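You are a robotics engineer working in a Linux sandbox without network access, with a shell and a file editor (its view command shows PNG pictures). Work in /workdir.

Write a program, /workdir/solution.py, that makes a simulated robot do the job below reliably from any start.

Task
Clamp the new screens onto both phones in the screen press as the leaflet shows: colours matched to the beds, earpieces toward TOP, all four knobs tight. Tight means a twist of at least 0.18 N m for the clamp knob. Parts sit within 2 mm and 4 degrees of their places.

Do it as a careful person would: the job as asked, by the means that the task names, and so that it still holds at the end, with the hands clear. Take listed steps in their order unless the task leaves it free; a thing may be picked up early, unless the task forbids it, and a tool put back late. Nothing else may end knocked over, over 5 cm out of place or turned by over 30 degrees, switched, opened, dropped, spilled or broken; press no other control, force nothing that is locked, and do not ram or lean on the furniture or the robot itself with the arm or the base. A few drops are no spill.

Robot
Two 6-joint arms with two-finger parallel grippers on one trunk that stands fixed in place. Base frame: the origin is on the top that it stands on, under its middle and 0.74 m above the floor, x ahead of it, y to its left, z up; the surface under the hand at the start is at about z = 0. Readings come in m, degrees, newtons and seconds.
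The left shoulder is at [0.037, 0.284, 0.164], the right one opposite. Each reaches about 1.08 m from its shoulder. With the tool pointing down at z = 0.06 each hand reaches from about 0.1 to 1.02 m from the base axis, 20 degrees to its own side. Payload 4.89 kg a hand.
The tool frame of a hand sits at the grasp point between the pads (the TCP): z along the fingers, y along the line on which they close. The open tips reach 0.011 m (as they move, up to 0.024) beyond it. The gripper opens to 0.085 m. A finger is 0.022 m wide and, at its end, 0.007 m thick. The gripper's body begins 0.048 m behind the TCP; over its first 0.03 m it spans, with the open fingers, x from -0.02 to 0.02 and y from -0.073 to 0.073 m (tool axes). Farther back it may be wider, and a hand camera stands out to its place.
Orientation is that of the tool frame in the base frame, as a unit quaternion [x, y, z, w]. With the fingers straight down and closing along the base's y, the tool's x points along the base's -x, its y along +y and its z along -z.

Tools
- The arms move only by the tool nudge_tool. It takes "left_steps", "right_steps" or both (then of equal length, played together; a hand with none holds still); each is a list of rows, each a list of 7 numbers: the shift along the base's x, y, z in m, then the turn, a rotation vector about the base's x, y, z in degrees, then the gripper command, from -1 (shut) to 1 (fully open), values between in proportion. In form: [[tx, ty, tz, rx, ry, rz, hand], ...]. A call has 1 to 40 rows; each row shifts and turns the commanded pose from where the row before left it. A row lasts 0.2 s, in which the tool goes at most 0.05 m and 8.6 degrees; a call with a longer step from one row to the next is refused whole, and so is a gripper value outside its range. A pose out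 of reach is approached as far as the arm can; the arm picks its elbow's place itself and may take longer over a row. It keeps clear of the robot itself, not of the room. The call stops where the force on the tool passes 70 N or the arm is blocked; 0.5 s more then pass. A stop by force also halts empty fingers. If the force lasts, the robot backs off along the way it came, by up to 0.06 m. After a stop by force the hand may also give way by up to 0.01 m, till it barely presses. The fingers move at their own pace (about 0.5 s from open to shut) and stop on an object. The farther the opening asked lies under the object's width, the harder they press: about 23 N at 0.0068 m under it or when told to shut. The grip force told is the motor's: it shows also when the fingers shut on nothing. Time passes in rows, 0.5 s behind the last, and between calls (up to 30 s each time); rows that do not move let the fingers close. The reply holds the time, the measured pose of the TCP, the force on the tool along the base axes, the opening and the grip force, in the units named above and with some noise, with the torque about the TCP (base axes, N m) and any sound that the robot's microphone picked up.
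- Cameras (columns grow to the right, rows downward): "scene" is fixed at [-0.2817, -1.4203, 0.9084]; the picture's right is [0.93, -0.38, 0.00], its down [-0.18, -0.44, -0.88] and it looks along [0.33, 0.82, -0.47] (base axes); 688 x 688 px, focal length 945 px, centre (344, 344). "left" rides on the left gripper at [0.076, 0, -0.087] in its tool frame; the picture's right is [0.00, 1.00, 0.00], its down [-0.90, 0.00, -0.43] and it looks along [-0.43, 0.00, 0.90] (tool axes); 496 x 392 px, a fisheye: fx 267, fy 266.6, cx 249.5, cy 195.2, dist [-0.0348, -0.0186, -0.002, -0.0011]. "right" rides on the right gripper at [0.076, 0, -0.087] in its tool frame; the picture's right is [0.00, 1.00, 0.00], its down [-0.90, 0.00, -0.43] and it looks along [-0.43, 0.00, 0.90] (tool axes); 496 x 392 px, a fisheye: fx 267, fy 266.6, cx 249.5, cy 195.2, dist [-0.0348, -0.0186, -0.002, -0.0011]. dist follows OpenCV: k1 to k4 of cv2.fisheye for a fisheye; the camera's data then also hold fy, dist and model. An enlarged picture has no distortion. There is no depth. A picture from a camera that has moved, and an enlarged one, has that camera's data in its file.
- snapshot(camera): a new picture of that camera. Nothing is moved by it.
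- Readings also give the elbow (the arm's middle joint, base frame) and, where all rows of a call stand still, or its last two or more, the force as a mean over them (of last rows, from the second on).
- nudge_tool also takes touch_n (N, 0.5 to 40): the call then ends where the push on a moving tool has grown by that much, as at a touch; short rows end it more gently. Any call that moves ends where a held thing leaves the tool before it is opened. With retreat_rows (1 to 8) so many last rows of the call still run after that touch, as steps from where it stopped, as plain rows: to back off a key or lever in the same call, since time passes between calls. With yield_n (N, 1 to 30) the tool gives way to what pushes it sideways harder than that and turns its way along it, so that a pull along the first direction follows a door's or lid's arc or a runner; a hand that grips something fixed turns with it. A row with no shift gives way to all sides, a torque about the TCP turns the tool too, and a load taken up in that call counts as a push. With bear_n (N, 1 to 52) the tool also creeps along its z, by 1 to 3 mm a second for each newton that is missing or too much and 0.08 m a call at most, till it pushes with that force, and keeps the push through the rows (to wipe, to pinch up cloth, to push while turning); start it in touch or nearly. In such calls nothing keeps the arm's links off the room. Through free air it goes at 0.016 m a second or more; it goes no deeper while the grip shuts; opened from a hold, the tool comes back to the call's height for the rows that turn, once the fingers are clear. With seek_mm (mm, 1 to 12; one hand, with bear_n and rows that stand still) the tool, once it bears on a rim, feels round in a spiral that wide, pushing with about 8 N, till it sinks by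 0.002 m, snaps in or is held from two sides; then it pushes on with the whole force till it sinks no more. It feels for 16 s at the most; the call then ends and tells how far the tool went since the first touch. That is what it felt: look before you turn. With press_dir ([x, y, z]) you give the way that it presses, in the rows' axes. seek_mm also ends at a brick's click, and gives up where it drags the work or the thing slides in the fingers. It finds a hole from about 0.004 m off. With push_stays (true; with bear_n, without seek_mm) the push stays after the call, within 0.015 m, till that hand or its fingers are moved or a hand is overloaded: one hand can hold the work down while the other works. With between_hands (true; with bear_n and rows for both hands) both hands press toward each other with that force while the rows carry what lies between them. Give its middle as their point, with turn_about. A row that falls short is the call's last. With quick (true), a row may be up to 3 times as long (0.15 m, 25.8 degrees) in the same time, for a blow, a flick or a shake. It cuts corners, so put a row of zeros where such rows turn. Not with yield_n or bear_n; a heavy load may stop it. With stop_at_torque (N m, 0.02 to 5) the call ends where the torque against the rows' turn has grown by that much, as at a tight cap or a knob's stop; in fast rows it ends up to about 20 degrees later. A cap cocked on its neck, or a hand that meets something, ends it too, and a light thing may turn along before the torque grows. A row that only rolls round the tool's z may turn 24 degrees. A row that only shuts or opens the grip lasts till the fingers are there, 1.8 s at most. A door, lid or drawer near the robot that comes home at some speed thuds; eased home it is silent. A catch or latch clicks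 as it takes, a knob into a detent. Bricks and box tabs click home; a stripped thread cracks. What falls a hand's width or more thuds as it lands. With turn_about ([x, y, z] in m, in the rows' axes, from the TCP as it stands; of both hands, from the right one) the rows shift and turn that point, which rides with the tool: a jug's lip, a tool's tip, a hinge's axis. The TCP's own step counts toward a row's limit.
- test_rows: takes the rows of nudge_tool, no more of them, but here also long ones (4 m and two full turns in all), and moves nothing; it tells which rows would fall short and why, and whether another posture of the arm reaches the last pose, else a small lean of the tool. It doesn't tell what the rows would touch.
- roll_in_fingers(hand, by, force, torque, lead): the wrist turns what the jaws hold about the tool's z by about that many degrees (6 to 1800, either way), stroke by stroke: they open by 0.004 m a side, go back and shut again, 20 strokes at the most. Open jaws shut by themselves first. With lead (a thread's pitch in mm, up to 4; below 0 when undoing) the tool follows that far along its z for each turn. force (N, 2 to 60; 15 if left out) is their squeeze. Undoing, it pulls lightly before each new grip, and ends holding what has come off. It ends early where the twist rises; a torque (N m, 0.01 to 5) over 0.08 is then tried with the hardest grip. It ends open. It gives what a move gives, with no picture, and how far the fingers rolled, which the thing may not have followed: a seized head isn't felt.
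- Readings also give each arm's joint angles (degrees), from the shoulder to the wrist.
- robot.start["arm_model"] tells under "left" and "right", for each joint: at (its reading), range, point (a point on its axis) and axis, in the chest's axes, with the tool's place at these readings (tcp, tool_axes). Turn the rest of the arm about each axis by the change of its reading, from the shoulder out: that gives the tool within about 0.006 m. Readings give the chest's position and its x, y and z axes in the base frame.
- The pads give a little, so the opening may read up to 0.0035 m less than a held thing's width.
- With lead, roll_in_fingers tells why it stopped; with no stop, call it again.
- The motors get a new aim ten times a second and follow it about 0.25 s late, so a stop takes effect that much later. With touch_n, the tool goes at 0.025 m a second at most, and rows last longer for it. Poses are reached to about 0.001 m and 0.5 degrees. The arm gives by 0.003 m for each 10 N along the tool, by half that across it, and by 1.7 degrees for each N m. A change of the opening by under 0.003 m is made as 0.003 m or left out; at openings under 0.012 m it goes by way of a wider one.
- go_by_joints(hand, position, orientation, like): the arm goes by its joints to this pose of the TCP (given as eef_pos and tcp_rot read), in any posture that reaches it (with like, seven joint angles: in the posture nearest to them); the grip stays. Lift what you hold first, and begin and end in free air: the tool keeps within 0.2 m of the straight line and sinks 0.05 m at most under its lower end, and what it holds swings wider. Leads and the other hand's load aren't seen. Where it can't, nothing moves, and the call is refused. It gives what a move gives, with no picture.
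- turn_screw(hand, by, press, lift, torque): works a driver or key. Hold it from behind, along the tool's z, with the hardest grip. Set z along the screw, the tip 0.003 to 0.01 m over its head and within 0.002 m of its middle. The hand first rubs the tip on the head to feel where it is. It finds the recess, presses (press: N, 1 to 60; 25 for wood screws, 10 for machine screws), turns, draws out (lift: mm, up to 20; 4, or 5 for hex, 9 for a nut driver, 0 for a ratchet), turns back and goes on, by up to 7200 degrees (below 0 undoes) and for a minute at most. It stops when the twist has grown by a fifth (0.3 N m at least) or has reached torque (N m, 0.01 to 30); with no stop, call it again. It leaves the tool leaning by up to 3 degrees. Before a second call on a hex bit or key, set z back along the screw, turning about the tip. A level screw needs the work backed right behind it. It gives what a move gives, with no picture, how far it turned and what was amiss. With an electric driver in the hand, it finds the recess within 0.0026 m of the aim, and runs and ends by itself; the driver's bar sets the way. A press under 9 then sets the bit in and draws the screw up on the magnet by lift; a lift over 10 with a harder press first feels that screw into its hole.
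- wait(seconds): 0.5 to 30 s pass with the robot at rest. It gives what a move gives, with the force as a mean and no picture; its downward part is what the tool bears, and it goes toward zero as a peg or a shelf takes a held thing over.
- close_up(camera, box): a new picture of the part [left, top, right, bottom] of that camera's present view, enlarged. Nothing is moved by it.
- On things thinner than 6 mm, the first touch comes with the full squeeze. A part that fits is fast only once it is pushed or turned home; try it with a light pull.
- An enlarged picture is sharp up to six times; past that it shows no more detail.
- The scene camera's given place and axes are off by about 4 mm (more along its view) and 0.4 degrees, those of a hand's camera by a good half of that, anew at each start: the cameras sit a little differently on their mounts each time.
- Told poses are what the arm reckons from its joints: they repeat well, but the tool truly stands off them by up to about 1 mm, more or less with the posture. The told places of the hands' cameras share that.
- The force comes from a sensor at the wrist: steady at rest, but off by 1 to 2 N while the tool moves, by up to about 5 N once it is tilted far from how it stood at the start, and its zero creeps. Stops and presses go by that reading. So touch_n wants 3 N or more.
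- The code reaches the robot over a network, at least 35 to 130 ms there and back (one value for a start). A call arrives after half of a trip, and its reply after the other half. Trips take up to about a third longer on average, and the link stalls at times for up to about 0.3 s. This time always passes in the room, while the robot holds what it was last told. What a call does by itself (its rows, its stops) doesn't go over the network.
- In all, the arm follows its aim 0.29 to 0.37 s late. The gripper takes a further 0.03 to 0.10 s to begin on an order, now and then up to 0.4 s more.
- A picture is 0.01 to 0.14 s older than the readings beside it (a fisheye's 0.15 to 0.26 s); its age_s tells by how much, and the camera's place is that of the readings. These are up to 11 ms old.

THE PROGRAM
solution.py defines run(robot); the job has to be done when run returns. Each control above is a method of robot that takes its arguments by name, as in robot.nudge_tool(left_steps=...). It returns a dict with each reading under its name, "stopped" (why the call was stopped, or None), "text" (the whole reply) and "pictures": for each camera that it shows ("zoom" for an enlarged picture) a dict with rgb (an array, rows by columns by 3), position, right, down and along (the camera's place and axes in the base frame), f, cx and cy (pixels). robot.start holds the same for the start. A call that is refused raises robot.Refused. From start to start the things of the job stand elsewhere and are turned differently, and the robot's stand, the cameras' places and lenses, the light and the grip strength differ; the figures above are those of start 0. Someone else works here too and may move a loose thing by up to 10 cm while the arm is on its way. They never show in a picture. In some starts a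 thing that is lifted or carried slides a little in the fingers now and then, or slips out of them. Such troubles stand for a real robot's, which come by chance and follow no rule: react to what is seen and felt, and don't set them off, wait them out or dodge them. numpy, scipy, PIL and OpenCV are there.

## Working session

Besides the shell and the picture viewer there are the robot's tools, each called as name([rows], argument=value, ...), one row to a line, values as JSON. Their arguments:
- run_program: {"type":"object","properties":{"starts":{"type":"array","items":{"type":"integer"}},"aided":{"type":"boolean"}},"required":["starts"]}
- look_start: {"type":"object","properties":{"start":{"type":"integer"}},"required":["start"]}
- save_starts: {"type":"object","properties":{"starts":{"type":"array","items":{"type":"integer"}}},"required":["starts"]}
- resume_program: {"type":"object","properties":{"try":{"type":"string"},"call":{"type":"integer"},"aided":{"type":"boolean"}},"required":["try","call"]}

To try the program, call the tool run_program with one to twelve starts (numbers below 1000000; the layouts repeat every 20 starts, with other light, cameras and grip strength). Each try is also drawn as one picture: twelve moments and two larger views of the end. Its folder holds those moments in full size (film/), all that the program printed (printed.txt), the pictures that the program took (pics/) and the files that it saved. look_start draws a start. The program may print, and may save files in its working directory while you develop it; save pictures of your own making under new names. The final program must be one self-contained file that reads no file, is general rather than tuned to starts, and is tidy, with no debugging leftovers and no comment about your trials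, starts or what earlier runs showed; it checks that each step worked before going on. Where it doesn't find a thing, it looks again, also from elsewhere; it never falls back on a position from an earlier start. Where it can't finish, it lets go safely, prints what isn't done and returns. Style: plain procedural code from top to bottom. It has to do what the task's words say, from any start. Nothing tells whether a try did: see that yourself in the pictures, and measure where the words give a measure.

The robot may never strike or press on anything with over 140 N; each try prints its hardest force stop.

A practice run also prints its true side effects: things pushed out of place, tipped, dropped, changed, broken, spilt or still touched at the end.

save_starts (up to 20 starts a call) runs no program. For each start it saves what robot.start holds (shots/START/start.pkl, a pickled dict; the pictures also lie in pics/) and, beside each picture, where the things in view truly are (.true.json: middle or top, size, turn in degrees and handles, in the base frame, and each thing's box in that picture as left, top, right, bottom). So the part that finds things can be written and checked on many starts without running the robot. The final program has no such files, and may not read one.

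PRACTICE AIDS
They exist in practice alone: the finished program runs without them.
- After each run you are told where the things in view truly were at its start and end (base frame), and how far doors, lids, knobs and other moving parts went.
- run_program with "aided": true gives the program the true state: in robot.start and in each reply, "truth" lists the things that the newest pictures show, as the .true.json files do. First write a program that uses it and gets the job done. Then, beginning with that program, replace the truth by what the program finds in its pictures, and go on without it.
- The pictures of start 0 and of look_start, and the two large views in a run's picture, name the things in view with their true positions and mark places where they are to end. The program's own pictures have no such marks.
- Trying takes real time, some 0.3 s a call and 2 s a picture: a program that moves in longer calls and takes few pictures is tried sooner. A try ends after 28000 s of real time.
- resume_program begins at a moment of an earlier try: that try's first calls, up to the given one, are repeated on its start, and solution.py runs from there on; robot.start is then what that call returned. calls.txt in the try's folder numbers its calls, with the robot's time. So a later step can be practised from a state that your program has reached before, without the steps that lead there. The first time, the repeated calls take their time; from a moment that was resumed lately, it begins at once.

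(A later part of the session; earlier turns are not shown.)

```bash
cd /workdir; wc -l dev/src/*.py; cat dev/build.sh; cat dev/src/10_head.py dev/src/20_move.py
```

```text
  158 dev/src/10_head.py
  266 dev/src/20_move.py
  207 dev/src/30_vision.py
  198 dev/src/40_find.py
  125 dev/src/50_survey.py
  380 dev/src/60_job.py
 1334 total
#!/bin/bash
cd /workdir
cat dev/src/*.py > solution.py
for f in "$@"; do cat dev/$f.py >> solution.py; done
python3 -m py_compile solution.py && wc -l solution.py
"""Clamp the new screens onto both phones in the screen press.

The hand cameras find the press, the parts and what is in the way. The parts are then stacked in
the leaflet's order: bodies, screens, pads, plates, bars, knobs. Each is measured where it lies,
in the fingers and in its place. Last, the knobs are tightened in turn.

Poses are 4 x 4 matrices in the base frame. A thing is a dict of kind, colour and pose. Its frame
lies in the middle of its top face, with x toward the earpiece. The beds' frame has x toward TOP.
"""
from functools import lru_cache
from itertools import product

import cv2
import numpy as np
from numpy.linalg import inv, norm
from scipy.fft import fft2, ifft2, next_fast_len
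from scipy.ndimage import gaussian_filter1d, maximum_filter
from scipy.optimize import least_squares
from scipy.spatial.distance import cdist
from scipy.spatial.transform import Rotation

# The robot.
HANDS = ("left", "right")
SIDE = {"left": 1, "right": -1}
OTHER = {"left": "right", "right": "left"}
SHOULDER_Z, UPPER_ARM, FOREARM = 0.164, 0.425, 0.392
WRIST_ASIDE, WRIST_OUT, WRIST_BACK = 0.134, 0.1, 0.242
FULL_OPEN, PALM_EDGE = 0.085, (0.008, 0, -0.048)
DOWN = np.diag([-1.0, 1.0, -1.0, 1.0])

# The parts in the leaflet's order (length, width, thickness), and the press.
SIZE = {"body": (0.124, 0.057, 0.008), "screen": (0.124, 0.057, 0.003),
        "pad": (0.124, 0.057, 0.004), "plate": (0.124, 0.057, 0.006),
        "bar": (0.190, 0.016, 0.010), "knob": (0.028, 0.028, 0.020)}
SLABS = ("body", "screen", "pad", "plate")
DRUM_RADIUS, DRUM_HEIGHT, BOSS_RADIUS = 0.0137, 0.013, 0.007
BAR_FLANK = np.array([[1, 0, 0, 0], [0, 0, 1, 0.008], [0, -1, 0, -0.005], [0, 0, 0, 1]])
PRESS_SIZE = (0.202, 0.194, 0.012)
BED_Y, BED_Z = 0.046, 0.016
PINS, PIN_TOP = ((0.0654, 0.015), (0.044, 0.032)), 0.0355
STUD_X, STUD_TOP = 0.084, 0.062
LEAFLET_WIDTH, LEAFLET_LENGTH, LEAFLET_SLOPE = 0.42, 0.30, 62
THREAD, PITCH = 0.0055, 1.0

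# The heights at which a thing may come to lie: from the mat over the rests up to the stacks.
SUPPORTS = (0, 0.005, 0.011, 0.017, 0.024, 0.03, 0.037, 0.047)

# Handling: how far below a thing's top the finger tips grip it, how much wider than it they open,
# from how far back the hand looks at it, how far the hand lifts it and how far the tool may lean.
GRIP_DEPTH = {"body": 0.0095, "screen": 0.0045, "pad": 0.0055, "plate": 0.0075, "bar": 0.008, "knob": 0.015}
PLAY, LOOK_BACK, LIFT, MOST_LEAN = 0.012, 0.07, 0.035, 51
KNOB_GRIP_Z, TORQUE = 0.056, 0.27

# The latest readings and what has been found out so far.
NOW = {}


# ---------------------------------------------------------------- geometry

def wrap(angle):
    return (angle + 180) % 360 - 180


def frame(x=0.0, y=0.0, z=0.0, yaw=0.0, pitch=0.0, roll=0.0):
    pose = np.eye(4)
    pose[:3, :3] = Rotation.from_euler("ZYX", [yaw, pitch, roll], degrees=True).as_matrix()
    pose[:3, 3] = x, y, z
    return pose


def small(change):
    """A pose from a shift in mm and a rotation vector in degrees."""
    pose = np.eye(4)
    pose[:3, :3] = Rotation.from_rotvec(change[3:6], degrees=True).as_matrix()
    pose[:3, 3] = np.asarray(change[:3]) / 1000
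    return pose


def apply(pose, points):
    return np.asarray(points) @ pose[:3, :3].T + pose[:3, 3]


def angles(pose):
    return Rotation.from_matrix(pose[:3, :3]).as_euler("ZYX", degrees=True)


def bearing(vector):
    return np.degrees(np.arctan2(vector[1], vector[0]))


def tilt(pose):
    """The angle by which a pose's z axis is off the upright."""
    return np.degrees(np.arccos(np.clip(pose[2, 2], -1, 1)))


def moved(pose, shift):
    pose = pose.copy()
    pose[:3, 3] += shift
    return pose


def raised(pose, height):
    return moved(pose, (0, 0, height))


def backed(pose, distance):
    """A tool's pose, drawn back along its fingers."""
    return moved(pose, -distance * pose[:3, 2])


def between(start, end, share):
    change = inv(start) @ end
    turn = Rotation.from_matrix(change[:3, :3]).as_rotvec(degrees=True)
    return start @ small(share * np.r_[1000 * change[:3, 3], turn])


def apart(a, b):
    """The level distance between two poses."""
    return norm(a[:2, 3] - b[:2, 3])


def gap(a, b):
    """The distance and the angle between two poses."""
    change = inv(a) @ b
    return norm(change[:3, 3]), np.degrees(Rotation.from_matrix(change[:3, :3]).magnitude())


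def close(a, b, distance, angle):
    return all(np.less(gap(a, b), (distance, angle)))


def corners(pose, length, width, depth=0.0):
    """The corners of a box under a pose."""
    return apply(pose, list(product((-length / 2, length / 2), (-width / 2, width / 2), (0, -depth))))


def bottom(kind, pose):
    """The height of a thing's lowest point."""
    points = apply(pose, edges_of(kind)[:, 0]) if kind == "knob" else corners(pose, *SIZE[kind])
    return points[:, 2].min()


def lying(kind, pose, support=0.0):
    """A thing's pose, moved up or down till the thing rests at this height."""
    return raised(pose, support - bottom(kind, pose))


def levelled(kind, pose):
    """A thing's pose without its tilt."""
    return frame(*pose[:3, 3], 0 if kind == "knob" else bearing(pose[:, 0]))


def on_press(pose):
    return all(2 * np.abs((inv(NOW["press"]) @ pose)[:2, 3]) < PRESS_SIZE[:2])


def like(thing, things):
    return [other for other in things if (other["kind"], other["colour"]) == (thing["kind"], thing["colour"])]


# ---------------------------------------------------------------- moving an arm

def note(reply):
    NOW.update({name: reading for name, reading in reply.items() if name.startswith((*HANDS, "stopped"))})
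    return reply


def tool(hand):
    pose = frame(*NOW[hand + "_eef_pos"])
    pose[:3, :3] = Rotation.from_quat(NOW[hand + "_tcp_rot"]).as_matrix()
    return pose


def rows_for(hand, path):
    """One row for each pose of a path that begins at the pose last commanded."""
    poses = np.array([NOW["aim"][hand], *path])
    turns = Rotation.from_matrix(poses[1:, :3, :3] @ poses[:-1, :3, :3].transpose(0, 2, 1)).as_rotvec(degrees=True)
    command = 2 * NOW["opening"][hand] / FULL_OPEN - 1
    return np.c_[np.diff(poses[:, :3, 3], axis=0), turns, np.full(len(path), command)].tolist()


def move(robot, hand, path, **options):
    """Follows a path and comes to rest. Tells whether the tool got to its end."""
    path = [*path, path[-1], path[-1]]
    for first in range(0, len(path), 40):
        part = path[first:first + 40]
        reply = note(robot.nudge_tool(**{hand + "_steps": rows_for(hand, part)}, **options))
        if reply["stopped"] or "bear_n" in options or not close(part[-1], tool(hand), 0.004, 3):
            NOW["aim"][hand] = tool(hand)
            return False
        NOW["aim"][hand] = part[-1]
    return True


def line(start, end, step=0.02):
    """The poses along a straight line, without its start."""
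    distance, angle = gap(start, end)
    return [between(start, end, share) for share in np.linspace(0, 1, int(max(distance / step, angle / 7)) + 2)[1:]]


def slide(robot, hand, goal, step=0.02, **options):
    return move(robot, hand, line(NOW["aim"][hand], goal, step), **options)


def settle(robot, hand, goal):
    """Goes to a pose nearby and takes out what the arm lacks of it. Tells whether the tool is there."""
    arrived = slide(robot, hand, goal, 0.01)
    for _ in range(4):
        if arrived and not (apart(goal, tool(hand)) < 0.0003 and close(goal, tool(hand), 0.0008, 0.3)):
            arrived = slide(robot, hand, NOW["aim"][hand] @ inv(tool(hand)) @ between(tool(hand), goal, 0.7))
    return arrived and close(goal, tool(hand), 0.0015, 1.5)


def set_opening(robot, hand, opening):
    if NOW["opening"][hand] != opening:
        NOW["opening"][hand] = opening
        move(robot, hand, [NOW["aim"][hand]])


def in_reach(robot, hand, *paths):
    """Asks the robot whether the arm can follow these paths, one after the other."""
    stride = sum(map(len, paths)) // (40 - len(paths)) + 1
    rows = rows_for(hand, [pose for path in paths for pose in path[::-stride][::-1]])
    if norm(np.array(rows)[:, 3:6], axis=1).sum() > 700:
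        return False
    return "every row is in reach" in robot.test_rows(**{hand + "_steps": rows})["text"]


# ---------------------------------------------------------------- the room that an arm takes

def to_polar(hand, pose):
    """A tool's pose as the arm has it: swing, the wrist's reach and height, twist, pitch and roll."""
    wrist = backed(pose, WRIST_BACK)[:3, 3]
    x, y = wrist[:2] - NOW["base"][hand]
    out = np.sqrt(max(x * x + y * y - WRIST_ASIDE ** 2, 0))
    swing = np.degrees(np.arctan2(y, x) + SIDE[hand] * np.arctan2(WRIST_ASIDE, out))
    yaw, pitch, roll = angles(pose @ DOWN)
    return np.array([swing, out, wrist[2], wrap(yaw - swing), pitch, roll])


def from_polar(hand, polar):
    swing, out, height, twist, pitch, roll = polar
    wrist = frame(*NOW["base"][hand], 0, swing) @ frame(out, -SIDE[hand] * WRIST_ASIDE, height, twist, pitch, roll)
    return backed(wrist @ DOWN, -WRIST_BACK)


def arc(hand, start, end, step=0.02):
    """The poses along a curve round the arm's base, on which the wrist doesn't wind up."""
    first, last = to_polar(hand, start), to_polar(hand, end)
    swing, out, height, twist, pitch, roll = last - first
    length = norm([np.radians(swing) * (max(first[1], last[1]) + 0.05), out, height]) + 0.004 * np.hypot(pitch, roll)
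    count = int(max(length / step, norm([swing + twist, pitch, roll]) / 7)) + 1
    return [from_polar(hand, polar) for polar in np.linspace(first, last, count + 1)[1:-1]] + [end]


def placed_spheres(pose, spheres):
    return np.c_[apply(pose, spheres[:, :3]), spheres[:, 3:]]


def arm_spheres(hand, pose):
    """Spheres (x, y, z, radius) that fill the arm from its foot on; None where its joints can't do it."""
    swing, out, height = to_polar(hand, pose)[:3]
    plane = frame(*NOW["base"][hand], SHOULDER_Z, swing)
    axes = (inv(plane) @ pose)[:3, :3]
    ahead = np.cross(axes[:, 2], (0, 1, 0))
    ahead /= norm(ahead)
    joint = np.array([out, 0, height - SHOULDER_Z]) - WRIST_OUT * ahead
    span = norm(joint)
    if not (out > 0 and 0.145 < span < UPPER_ARM + FOREARM - 0.003 and ahead @ axes[:, 0] < 0.965):
        return None
    lift = np.arctan2(joint[2], joint[0]) + np.arccos((span ** 2 + UPPER_ARM ** 2 - FOREARM ** 2) / (2 * span * UPPER_ARM))
    elbow, aside = UPPER_ARM * np.array([np.cos(lift), 0, np.sin(lift)]), np.array([0, -SIDE[hand] * WRIST_ASIDE, 0])
    spheres = [(0, 0, -SHOULDER_Z, 0.076)] + [(0, 0, z, 0.06) for z in np.linspace(-0.12, 0, 4)]
    spheres += [(*centre, 0.055) for centre in np.linspace(aside, elbow + aside, 7)]
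    spheres += [(*elbow - 0.1 * aside, 0.06), (*joint - 0.1 * aside, 0.045), (*joint + aside, 0.05)]
    spheres += [(*centre, 0.045) for centre in np.linspace(elbow, joint, 7)[1:-1]]
    return placed_spheres(plane, np.array(spheres))


def finger_reach(opening):
    """How far the finger tips stand out beyond the tool's frame."""
    return np.interp(opening, (0.016, 0.028, 0.04, 0.057, 0.066, 0.085), (0.0241, 0.0236, 0.0226, 0.0195, 0.0174, 0.011))


def hand_spheres(opening):
    """Spheres that fill the fingers, the gripper and its camera, in the tool's frame.
    The last column is the distance that the robot keeps between them and its own arms."""
    tip, y = finger_reach(opening), opening / 2
    finger = [(x, y + 0.0035, tip - back, 0.0035) for x in (-0.0075, 0, 0.0075) for back in (0.0035, 0.011, 0.019, 0.026)]
    finger += [(0, y + 0.011, tip - 0.042, 0.014), (0, y + 0.011, -0.06, 0.02)]
    body = [(0, 0, -back, 0.04) for back in (0.095, 0.13, 0.17, 0.21, 0.255)] + [(0.076, 0, -0.1, 0.022)]
    spheres = np.vstack([finger, np.array(finger) * (1, -1, 1, 1), body])
    return np.c_[spheres, np.full(len(spheres), 0.025)]


def span(kind, grip):
    """How wide a thing is between the fingers when it has this pose in the tool's frame."""
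    return SIZE[kind][2] if kind == "bar" and abs(grip[1, 2]) > 0.7 else SIZE[kind][1]


def load_spheres(kind, grip):
    """Spheres that fill the gripper and a thing that has this pose in it."""
    length, width, thickness = SIZE[kind]
    xs, ys = (np.linspace(0.005 - size / 2, size / 2 - 0.005, int(size / 0.015) + 1) for size in (length, width))
    spheres = np.array([(x, y, 0.005 - thickness, 0.006, 0) for x in xs for y in ys])
    if kind == "knob":
        spheres = np.array([(0, 0, -thickness / 2, width / 2, 0)])
    return np.vstack([hand_spheres(span(kind, grip)), placed_spheres(grip, spheres)])


def block(top, length, width, depth, rounding=0.0):
    """An obstacle: a box under a pose, grown all round by rounding."""
    return inv(top @ frame(z=-depth / 2)), np.array([length, width, depth]) / 2, rounding


def obstacles(but=None):
    things = [thing for thing in NOW["loose"] + NOW["placed"] if thing is not but]
    return NOW["room"] + [block(thing["pose"], *SIZE[thing["kind"]]) for thing in things]


def keeps_off(spheres, blocks, margin):
    return all((norm(np.maximum(np.abs(apply(inverse, spheres[:, :3])) - half, 0), axis=1)
                > spheres[:, 3] + rounding + margin).all() for inverse, half, rounding in blocks)


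def is_free(hand, path, spheres, blocks, margin):
    """Whether the arm and these spheres on its tool keep off the obstacles and the robot itself."""
    whole = []
    for pose in path:
        arm, end = arm_spheres(hand, pose), placed_spheres(pose, spheres)
        if arm is None:
            return False
        near = np.vstack([arm[:12], NOW["parked"][OTHER[hand]]])
        if (cdist(end[:, :3], near[:, :3]) < end[:, 3:].sum(1, keepdims=True) + near[:, 3]).any():
            return False
        whole += [arm[8:], end[:, :4]]
    return not whole or keeps_off(np.vstack(whole), blocks, margin)


def routes(hand, start, end, spheres, blocks):
    """The free ways from one pose to another, the low and short ones first."""
    if not is_free(hand, [end], spheres, blocks, 0):
        return
    middle = (to_polar(hand, start) + to_polar(hand, end)) / 2
    level = max(start[2, 3], end[2, 3])
    ways = [(start, middle, end)]
    for height, (out, up) in product((0, 0.04, 0.1, 0.2), ((0, 0), (-0.08, 0), (0.08, 0), (0, 0.15), (-0.16, 0.05))):
        first, last = (raised(pose, min(level + height - pose[2, 3], 0.06 + height)) for pose in (start, end))
        middle = (to_polar(hand, first) + to_polar(hand, last)) / 2 + (0, out, up, 0, 0, 0)
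        ways.append((first, middle, last))
    for first, middle, last in ways:
        via = from_polar(hand, middle)
        path = line(start, first) + arc(hand, first, via) + arc(hand, via, last) + line(last, end)
        away = [pose for pose in path if min(gap(pose, start)[0], gap(pose, end)[0]) > 0.025]
        if is_free(hand, away, spheres, blocks, 0.008):
            yield path


def travel(robot, hand, goal, spheres=None):
    """Takes the tool to a pose by a free way. Tells whether it got there."""
    spheres = hand_spheres(NOW["opening"][hand]) if spheres is None else spheres
    for path in routes(hand, NOW["aim"][hand], goal, spheres, obstacles()):
        if in_reach(robot, hand, path):
            return move(robot, hand, path)
    return False


def stations(hand):
    """The poses from ready to parked. The upper arm stands upright in each, clear of the walls."""
    return [from_polar(hand, (swing * SIDE[hand], WRIST_OUT + FOREARM * np.sin(elbow),
                              SHOULDER_Z + UPPER_ARM + FOREARM * np.cos(elbow), 0, 0, 0))
            for swing, elbow in zip((-35, -45, -60), np.radians((90, 60, 26)))]


def pass_through(robot, hand, poses):
    path = [pose for start, end in zip([NOW["aim"][hand], *poses], poses) for pose in arc(hand, start, end, 0.04)]
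    if not move(robot, hand, path):
        raise RuntimeError(f"the {hand} arm is held up")


def rise(robot, hand):
    """Takes the working arm up to its ready pose, if need be by first drawing back along the fingers."""
    for _ in range(3):
        if travel(robot, hand, stations(hand)[0]):
            return True
        slide(robot, hand, backed(NOW["aim"][hand], 0.03), touch_n=8)
    return False


def use(robot, hand):
    """Only one arm works at a time: parks the other one, high above the table, and readies this one."""
    working = NOW["working"]
    if working == hand:
        return
    if working:
        if not rise(robot, working):
            raise RuntimeError(f"the {working} arm finds no way up")
        pass_through(robot, working, stations(working)[1:])
    NOW["working"] = hand
    pass_through(robot, hand, stations(hand)[1::-1])


# ---------------------------------------------------------------- taking pictures

def camera_pose(picture):
    pose = frame(*picture["position"])
    pose[:3, :3] = Rotation.from_matrix(np.c_[picture["right"], picture["down"], picture["along"]]).as_matrix()
    return pose


def look(robot, hand, points):
    """An enlarged picture of some points, without the gripper's body and with the pose of its camera."""
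    lens, mount = NOW["lens"][hand], NOW["mount"][hand]
    pixels = project(dict(lens, pose=tool(hand) @ mount), points)
    size = np.array(lens["rgb"].shape[1::-1])
    low = np.clip(pixels.min(0) - 6, 0, size - 40)
    high = np.clip(pixels.max(0) + 6, low + 30, size)
    picture = note(robot.close_up(camera=hand, box=[int(side) for side in (*low, *high)]))["pictures"]["zoom"]
    pose = camera_pose(picture)
    pose[:3, 3] = tool(hand)[:3, 3] - pose[:3, :3] @ inv(mount)[:3, 3]
    view = dict(rgb=picture["rgb"], f=picture["f"], cx=picture["cx"], cy=picture["cy"], pose=pose @ NOW["correction"][hand])
    last_row = max(int(project(view, apply(tool(hand), PALM_EDGE))[1]), 100)
    return balanced(dict(view, rgb=view["rgb"][:last_row]), NOW["gains"][hand])
```

```bash
cd /workdir; cat dev/src/30_vision.py dev/src/40_find.py
```

```text
# ---------------------------------------------------------------- outlines

def segment(start, end, spacing=0.003):
    """An outline is an array of short strokes, each a pair of points. These lie along a line."""
    span = np.subtract(end, start)
    points = np.linspace(start, end, int(norm(span) / spacing) + 2)
    return np.stack([points, points + 1e-4 * span / norm(span)], 1)


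def rectangle(length, width, corner, x=0.0, y=0.0, z=0.0, spacing=0.003):
    a, b = length / 2, width / 2
    sides = [segment((corner - a, s * b, 0), (a - corner, s * b, 0), spacing) for s in (-1, 1)]
    ends = [segment((s * a, corner - b, 0), (s * a, b - corner, 0), spacing / 1.5) for s in (-1, 1)]
    return np.vstack(sides + ends) + (x, y, z)


def circle(radius, x=0.0, z=0.0, count=22):
    turns = np.arange(count)[:, None] * 2 * np.pi / count + (0, 1e-4 / radius)
    return np.stack([radius * np.cos(turns), radius * np.sin(turns), 0 * turns], -1) + (x, 0, z)


@lru_cache
def edges_of(kind, colour=None):
    """The edges on top of a thing, in its frame; of a knob, all of them."""
    if kind == "beds":
        return np.vstack([rectangle(*size, 0.006, y=side * BED_Y, spacing=0.005)
                          for side in (-1, 1) for size in ((0.112, 0.048), (0.088, 0.034))])
    if kind == "knob":
        return np.vstack([circle(DRUM_RADIUS, z=z, count=44) for z in (0, -DRUM_HEIGHT)]
                         + [circle(BOSS_RADIUS, z=z) for z in (-DRUM_HEIGHT, -SIZE[kind][2])])
    if kind == "bar":
        return np.vstack([rectangle(0.1896, 0.0156, 0.001, spacing=0.004), circle(0.004, -STUD_X), circle(0.004, STUD_X)])
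    edges = [rectangle(0.124, 0.057, 0.009)]
    if kind == "body":
        edges += [rectangle(0.009, 0.038, 0.002, -0.0495), rectangle(0.058, 0.038, 0.002, -0.010),
                  rectangle(0.1167, 0.0498, 0.008, spacing=0.006), rectangle(0.1183, 0.0512, 0.008, spacing=0.006)]
    if kind == "screen":
        edges += [rectangle(0.009, 0.013, 0.0015, 0.0425, -0.0185, spacing=0.001)]
    if kind == "screen" and colour == "white":
        edges += [rectangle(0.098, 0.051, 0.003, -0.001, spacing=0.005)]
    return np.vstack(edges)


def outline(thing, view):
    """The edges of a thing that a camera sees, in the thing's frame."""
    kind, edges = thing["kind"], edges_of(thing["kind"], thing["colour"])
    if kind == "bar" and tilt(thing["pose"]) > 45:
        return apply(BAR_FLANK, rectangle(0.1896, 0.0096, 0.001, spacing=0.004))
    if kind != "knob":
        return edges
    eye, height = (inv(thing["pose"]) @ view["pose"])[:3, 3], SIZE[kind][2]
    aside = np.cross(eye, (0, 0, 1)) / (norm(eye[:2]) + 1e-9)
    flanks = ((DRUM_RADIUS, -0.001, 0.001 - DRUM_HEIGHT), (BOSS_RADIUS, -0.001 - DRUM_HEIGHT, 0.001 - height))
    edges = np.vstack([edges] + [segment((0, 0, high), (0, 0, low), 0.002) + side * radius * aside
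                                 for radius, high, low in flanks for side in (-1, 1)])
    rays = (eye - edges[:, 0]) / norm(eye - edges[:, 0], axis=1)[:, None]
    x, y, z = (edges[:, 0] + rays * np.arange(0.001, 0.03, 0.001)[:, None, None]).T
    inside = np.hypot(x, y) < np.where(z > -DRUM_HEIGHT, DRUM_RADIUS, BOSS_RADIUS) - 0.0002
    hidden = (inside & (z < 0) & (z > -height)).any(1)
    end_on = np.abs((rays * (edges[:, 1] - edges[:, 0])).sum(1)) > 0.9e-4
    return edges[~hidden & ~end_on]


# ---------------------------------------------------------------- finding outlines in pictures

def project(view, points):
    """The pixels of points in the base frame, for a plain lens or a fisheye."""
    local = apply(inv(view["pose"]), points)
    x, y, z = local[..., 0], local[..., 1], local[..., 2]
    if "dist" in view:
        aside = np.hypot(x, y) + 1e-12
        angle = np.minimum(np.arctan2(aside, z), 1.4)
        scale = angle * np.polyval([*view["dist"][::-1], 1], angle ** 2) / aside
    else:
        scale = 1 / np.maximum(z, 1e-3)
    return np.stack([view["cx"] + view["f"] * scale * x, view["cy"] + view["f"] * scale * y], -1)


def sample(image, pixels):
    """The colours at these pixels; NaN outside the picture."""
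    return cv2.remap(image, pixels.astype(np.float32), None, cv2.INTER_LINEAR, borderValue=(np.nan,) * 3)


def square(middle, half, step):
    """A grid of cells on a level plane round a pose: its first cell's position, its step and its width in cells."""
    return middle[:3, 3] - (half, half, 0), step, next_fast_len(int(2 * half / step))


def flatten(view, grid):
    """A picture as it lies on a grid."""
    origin, step, count = grid
    rows, columns = np.indices((count, count))
    points = origin + step * np.dstack([columns, rows, 0 * rows])
    blur = max(0.5, 0.4 * step * view["f"] / norm(points.mean((0, 1)) - view["pose"][:3, 3]))
    return sample(cv2.GaussianBlur(view["rgb"], (0, 0), blur), project(view, points))


def edge_spectrum(image):
    """The spectrum of an image's edges, each with its direction and little of its contrast."""
    dy, dx = np.gradient(image, axis=(0, 1))
    xx, yy, xy = (dx * dx).sum(2), (dy * dy).sum(2), (dx * dy).sum(2)
    field = np.nan_to_num(np.dstack([yy - xx, -2 * xy]) / (xx + yy + 25)[..., None])
    return fft2(cv2.GaussianBlur(field, (0, 0), 0.8) @ np.array([1, 1j], np.complex64))


def match(spectrum, edges, step):
    """How well a flat outline follows an image's edges, for each shift by rows and columns."""
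    columns, rows, _ = np.rint(edges[:, 0] / step).astype(int).T % len(spectrum)
    template = np.zeros_like(spectrum)
    np.add.at(template, (rows, columns), np.exp(2j * np.angle((edges[:, 1] - edges[:, 0]) @ (1, 1j, 0))))
    return ifft2(spectrum * fft2(template).conj()).real / len(edges)


def peaks(scores, grid, yaws, least):
    """The peaks in some score maps on a grid, one map for each yaw: (score, pose), best first."""
    origin, step, _ = grid
    best, turn = np.max(scores, 0), np.argmax(scores, 0)
    cells = np.argwhere((best >= least) & (best == maximum_filter(best, int(0.02 / step))))
    found = [(best[row, column], frame(*origin + (column * step, row * step, 0), yaws[turn[row, column]]))
             for row, column in cells]
    return sorted(found, key=lambda place: -place[0])


def search(image, grid, edges, yaws, least):
    """The places in a flattened picture where an outline follows its edges."""
    spectrum = edge_spectrum(image)
    return peaks([match(spectrum, apply(frame(yaw=yaw), edges), grid[1]) for yaw in yaws], grid, yaws, least)


def align(views, thing, guesses):
    """Shifts each guess at a thing's pose, level and by up to 25 mm, to where all pictures bear it out best."""
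    step = 0.0007 if thing["kind"] == "knob" else 0.0015
    cells, spectra, found = int(0.025 / step), {}, []
    for guess in guesses:
        level = round(guess[2, 3] / 0.006) * 0.006
        grid = square(frame(*guesses[0][:2, 3], level), SIZE[thing["kind"]][0] / 2 + 0.035, step)
        if level not in spectra:
            spectra[level] = [edge_spectrum(flatten(view, grid)) for view in views]
        scores = 0
        for view, spectrum in zip(views, spectra[level]):
            eye = view["pose"][:3, 3]
            rays = apply(guess, outline(dict(thing, pose=guess), view)) - eye
            scores += match(spectrum, eye + rays * (level - eye[2]) / rays[..., 2:] - grid[0], step) * np.sqrt(len(rays))
        window = np.roll(scores, (cells, cells), (0, 1))[:2 * cells + 1, :2 * cells + 1]
        row, column = np.unravel_index(window.argmax(), window.shape)
        found.append((window.max(), moved(guess, step * np.array([column - cells, row - cells, 0]))))
    return found


def find_edges(view, strokes, reach):
    """For each stroke: whether it is in the picture and whether an edge lies within reach across it,
    that edge's pixel and its normal in mm a pixel."""
    pixels, ahead = project(view, strokes).transpose(1, 0, 2)
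    normal = (ahead - pixels)[:, ::-1] * (1, -1) / norm(ahead - pixels, axis=1)[:, None]
    scale = view["f"] / max(apply(inv(view["pose"]), strokes)[..., 2].mean(), 0.05)
    count = int(8 * reach * scale) + 8
    offsets = np.arange(-count - 24, count + 25) / 8
    profile = sample(view["rgb"], pixels[:, None] + normal[:, None] * offsets[:, None])
    slope = 8 * np.nan_to_num(norm(gaussian_filter1d(profile, 7, axis=1, order=1), axis=2))[:, 24:-24]
    offsets = offsets[24:-24]
    crest = (slope[:, 1:-1] > slope[:, :-2]) & (slope[:, 1:-1] >= slope[:, 2:]) & (slope[:, :-2] * slope[:, 2:] > 0)
    merit = slope[:, 1:-1] * crest * (1 - 0.7 * (offsets[1:-1] / offsets[-1]) ** 2)
    pixels = pixels + normal * offsets[1:-1][merit.argmax(1), None]
    return np.isfinite(profile[:, count + 24, 0]), merit.max(1) > 3, pixels, 1000 * normal / scale


def adjust(model, thing, slack, reaches):
    """Fits a thing's outline to pictures. model turns a vector, of which slack gives the likely size, into
    the thing's pose and the views. Gives the vector, and how many strokes were found and how many missed."""
    def misfit(values):
        pose, views = model(values)
        return np.concatenate([((project(view, apply(pose, strokes[:, 0])) - pixels) * normal).sum(1)[good]
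                               for view, strokes, (_, good, pixels, normal) in zip(views, outlines, found)])

    def cost(values):
        miss = misfit(values) / (250 * reach)
        return np.r_[np.sign(miss) * np.sqrt(np.log1p(miss ** 2)) * 0.4, values / slack]

    values = np.zeros(len(slack))
    for reach in reaches:
        pose, views = model(values)
        outlines = [outline(dict(thing, pose=pose), view) for view in views]
        found = [find_edges(view, apply(pose, strokes), reach) for view, strokes in zip(views, outlines)]
        values = least_squares(cost, values, x_scale=slack, max_nfev=15).x
    hits = np.sum(np.abs(misfit(values)) < 500 * reaches[-1])
    return values, hits, sum(max(shown.sum(), len(shown) / 2) for shown, *_ in found) - hits


def measure(views, thing, guesses, slack, enough=1.0):
    """A thing's pose; None if the pictures don't show it. The first guess is the likeliest: it stands
    if more than the share enough of its outline is found."""
    likeliest, *others = align(views, thing, guesses)
    distance = np.mean([gap(view["pose"], guesses[0])[0] for view in views])
    fits, reaches = [], np.array([0.003, 0.0015, 0.001]) * max(1, distance / 0.17)
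    for _, start in [likeliest] + sorted(others, key=lambda place: -place[0])[:24 if thing["kind"] == "knob" else 6]:
        def model(values):
            pivot = levelled(thing["kind"], start)
            return pivot @ small(values) @ inv(pivot) @ start, views

        values, hits, misses = adjust(model, thing, np.array(slack, float), reaches)
        fits.append((hits * (1 if fits else 1.04) - misses, hits / (hits + misses), model(values)[0]))
        if fits[0][1] > enough:
            break
    _, share, pose = max(fits, key=lambda fit: fit[0])
    return pose if share > 0.6 else None


# ---------------------------------------------------------------- telling things apart

RED, GREEN, BLUE = (1, -1, 0), (-1, 2, -1), (-1, 0, 1)
YELLOW, COOL = (1, 1, -2), (-2, 1, 1)
MAT_COLOUR = np.array([0.667, 1, 0.83])


def patch(view, pose, x, y, length, width):
    """The colours on a rectangle in a thing's frame, one to a row."""
    xs, ys = np.meshgrid(x + np.linspace(-0.5, 0.5, 9) * length, y + np.linspace(-0.5, 0.5, 9) * width)
    return sample(view["rgb"], project(view, apply(pose, np.stack([xs, ys, 0 * xs], -1)))).reshape(-1, 3)


def hue_of(colours, hue):
    """How far colours lean toward a hue, whatever their brightness."""
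    return colours @ np.array(hue) / (colours.sum(-1) + 10)


def tint(colours, hue, percentile=50):
    return np.percentile(hue_of(colours, hue), percentile)


def is_mat(colours):
    return (hue_of(colours, GREEN) > 0.135) & (colours.mean(-1) > 45)


def white_balance(views):
    """The gains for red, green and blue that take a camera's cast out of the mat's colour."""
    colours = np.vstack([MAT_COLOUR] + [view["rgb"][is_mat(view["rgb"])] for view in views])
    return np.float32(MAT_COLOUR / np.median(colours / colours[:, 1:2], 0))


def balanced(view, gains):
    return dict(view, rgb=np.minimum(view["rgb"] * gains, 255 * gains.min()))


def identify_slab(view, pose):
    """Which of the phone-sized parts lies at a pose, turned so that x points to its earpiece; or None."""
    face, middle = patch(view, pose, 0, 0, 0.11, 0.045), patch(view, pose, -0.01, 0, 0.04, 0.03)
    if tint(face, RED, 15) > 0.1:
        return dict(kind="pad", colour=None, pose=pose)
    if not abs(tint(middle, COOL)) < 0.22:
        return None
    for turned in (pose, pose @ frame(yaw=180)):
        blue_strip = tint(patch(view, turned, -0.0495, 0, 0.012, 0.03), BLUE, 75) - tint(middle, BLUE)
        yellow_strip = tint(patch(view, turned, 0.017, 0, 0.01, 0.03), YELLOW, 85) - tint(middle, YELLOW)
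        if blue_strip > 0.06 and yellow_strip > 0.1:
            rim = np.median([patch(view, turned, -0.01, side * 0.022, 0.05, 0.001) for side in (-1, 1)])
            return dict(kind="body", colour="white" if rim > 1.1 * np.median(middle) else "black", pose=turned)
        label, beside = (tint(patch(view, turned, 0.0425, y, 0.007, 0.01), GREEN, 60) for y in (-0.0185, 0.0185))
        if label > 0.1 and label - beside > 0.1:
            ends = min(np.median(patch(view, turned, x, 0, 0.004, 0.036)) for x in (-0.057, 0.057))
            white = ends > max(110, 1.6 * np.percentile(patch(view, turned, 0, 0, 0.09, 0.04).mean(1), 10))
            return dict(kind="screen", colour="white" if white else "black", pose=turned)
    dark, light = np.percentile(face.mean(1), (5, 95))
    if dark > max(90, 0.5 * light) and abs(tint(face, COOL)) < 0.13:
        return dict(kind="plate", colour=None, pose=pose)
    return None


def is_bar(view, pose):
    """Whether brass or its glare runs along a pose, and stands out from what is beside it and beyond its ends."""
    core = frame(*apply(pose, (0, 0, -SIZE["bar"][2] / 2)), *angles(pose)[:2])
    along = patch(view, core, 0, 0, 0.15, 0.004)
    around = [patch(view, core, 0, y, 0.15, 0.004) for y in (-0.022, 0.022)]
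    around += [patch(view, core, x, 0, 0.006, 0.024) for x in (-0.109, 0.109)]
    brass = tint(along, YELLOW, 75)
    if brass > 0.2 and np.median(along[:, 0]) > 110 and tint(along, RED) < 0.15 and tint(along, COOL, 85) < 0.05:
        return not any(tint(area, YELLOW, 80) > 0.6 * brass for area in around)
    return np.median(along) > 200 and all(tint(area, COOL, 20) > 0.1 for area in around)


def is_knob(view, pose):
    """Whether a spot has the green mat or a blue rest all round it."""
    return tint(sample(view["rgb"], project(view, apply(pose, circle(0.026, count=32)))), COOL, 10) > 0.1


def identify(view, kind, pose):
    """What lies at a pose that has this kind's shape; or None."""
    if kind in SLABS:
        return identify_slab(view, pose)
    return dict(kind=kind, colour=None, pose=pose) if (is_bar if kind == "bar" else is_knob)(view, pose) else None


def spot_shapes(view, kind, grid, least):
    """The places in a picture that have this kind's shape, with its top near a grid: (score, pose), best first."""
    image = flatten(view, grid)
    if kind != "knob":
        shape = edges_of("pad") if kind in SLABS else rectangle(0.19, 0.0155, 0.001)
        return search(image, grid, shape, range(0, 180, 4 if kind in SLABS else 2), least)
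    grey = ~((hue_of(image, COOL) > 0.1) | (image.mean(2) > 170))
    radius = grid[1] * np.hypot(*np.mgrid[-10:11, -10:11])
    core, ring = radius < 0.011, (radius > 0.022) & (radius < 0.029)
    return peaks([cv2.filter2D(grey.astype(float), -1, core / core.sum() - ring / ring.sum())], grid, [0], least)


def distinct(things, distance):
    """Those of some things that don't lie close to one before them."""
    kept = []
    for thing in things:
        if all(apart(thing["pose"], other["pose"]) > distance for other in kept):
            kept.append(thing)
    return kept


def find_things(views):
    """The loose things in some survey pictures, as most of these have them; the best attested first."""
    sightings = []
    for view, (kind, top) in product(views, (("pad", 0.016), ("bar", 0.01), ("knob", 0.014))):
        places = spot_shapes(view, kind, square(raised(view["aim"], top), 0.36, 0.003), 0.6)
        named = [dict(thing, score=score) for score, pose in places if (thing := identify(view, kind, pose))]
        sightings += distinct(named, 0.4 * SIZE[kind][0])
    for thing in sightings:
        thing["votes"] = sum(seen["score"] ** 4 for seen in like(thing, sightings) if apart(seen["pose"], thing["pose"]) < 0.015)
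    return distinct(sorted(sightings, key=lambda thing: -thing["votes"] - thing["score"]), 0.027)


def postures(kind, aslant):
    """The ways in which a thing may lie, from a level pose that is about right."""
    if kind == "knob":
        return [frame(), frame(pitch=180)] + [frame(yaw=yaw, pitch=pitch) for yaw in range(0, 360, 10) for pitch in (46, 90)]
    if kind == "bar":
        ways = ((-3, -1.5, 0, 1.5, 3), (0, -4, 4, -9, 9, -15, 15) if aslant else (0,), (0, 90))
    elif aslant:
        ways = ((-3, 0, 3, 177, 180, 183), (0, -7, 7, -15, 15, -25, 25), (0, -12, 12, -25, 25))
    else:
        ways = ((-4, -2, 0, 2, 4), (0,), (0,))
    return [frame(0, 0, 0, *way) for way in product(*ways)]


def examine(views, thing, lost=False):
    """A thing that should lie about at its pose, as some pictures show it; None if it isn't there.
    One that was lost or has moved must be known by its marks; else it is enough that nothing speaks against it."""
    kind, expected = thing["kind"], thing["pose"]
    guesses = [lying(kind, levelled(kind, expected) @ posture, support)
               for posture in postures(kind, lost) for support in SUPPORTS]
    pose = measure(views, thing, [expected] + guesses, (5, 5, 3, 0.1 if kind == "bar" else 3, 3, 5))
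    if pose is None:
        return None
    if kind == "knob":
        return dict(thing, pose=pose if 12 < tilt(pose) < 168 else frame(*pose[:3, 3], pitch=180 * (tilt(pose) > 90)))
    named = list(filter(None, (identify(view, kind, pose) for view in views)))
    if not (named or lost) and close(pose, expected, 0.01, 6):
        return dict(thing, pose=pose)
    return next(iter(like(thing, named)), None)


def find_near(views, part, spot):
    """A part of this sort that isn't known yet, however it lies, in pictures of a spot; or None."""
    kind, rough = part["kind"], []
    for view, support in product(views, SUPPORTS[::2]):
        for score, pose in spot_shapes(view, kind, square(frame(*spot[:2, 3], support + 0.008), 0.28, 0.003), 0.35):
            named = like(part, filter(None, [identify(view, kind, pose)]))
            rough.append(dict(part, pose=pose, score=score + 0.5 * len(named) - apart(pose, spot)))
    for thing in distinct(sorted(rough, key=lambda thing: -thing["score"]), 0.02)[:14]:
        seen = examine(views, thing, lost=True)
        if seen and all(apart(seen["pose"], known["pose"]) > 0.012 for known in like(part, NOW["loose"] + NOW["placed"])):
            return seen
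    return None


def find_beds(views):
    """The rough pose of the press's beds, but for which end is TOP; or None."""
    found = []
    for view in views:
        grid = square(raised(view["aim"], BED_Z), 0.36, 0.003)
        found += search(flatten(view, grid), grid, edges_of("beds"), range(-90, 90, 4), 0.7)
    return max(found, key=lambda place: place[0])[1] if found else None


def find_mat(views):
    """Where the bare green mat shows: a mask and its grid."""
    mat, grid = 0, square(frame(0.35, 0.05), 0.8, 0.004)
    for view in views:
        mat = mat | cv2.morphologyEx(is_mat(flatten(view, grid)).astype(np.uint8), cv2.MORPH_OPEN, np.ones((4, 4)))
    return mat, grid


def find_room(mat, grid):
    """From the mat's outline: the x of the back wall, the y of the left wall and the leaflet's foot."""
    origin, step, _ = grid
    back, left = origin[:2] + step * np.array([np.flatnonzero(mat.sum(axis) > 0.15 / step)[-1] for axis in (0, 1)])
    ends = (-LEAFLET_WIDTH / 2, LEAFLET_WIDTH / 2)
    foot = np.vstack([segment(*((0, y, 0) for y in ends), 0.0053)] + [segment((0.002, y, 0), (0.06, y, 0), 0.002) for y in ends])
    found = search(255 * mat[..., None].astype(np.float32), grid, foot, range(-20, 21), 0.5)
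    return back, left, next((pose for _, pose in found if back - 0.4 < pose[0, 3] < back - 0.1), None)


def read_beds(view, beds):
    """The pose of the beds with x toward their TOP mark, and the side on which the white bed lies."""
    def unevenness(end):
        return sum(patch(view, beds, end * 0.0505, side * BED_Y, 0.005, 0.016).mean(1).std() for side in (-1, 1))

    if unevenness(-1) > unevenness(1):
        beds = beds @ frame(yaw=180)
    return beds, max((-1, 1), key=lambda side: np.median(patch(view, beds, 0, side * BED_Y, 0.08, 0.028)))
```

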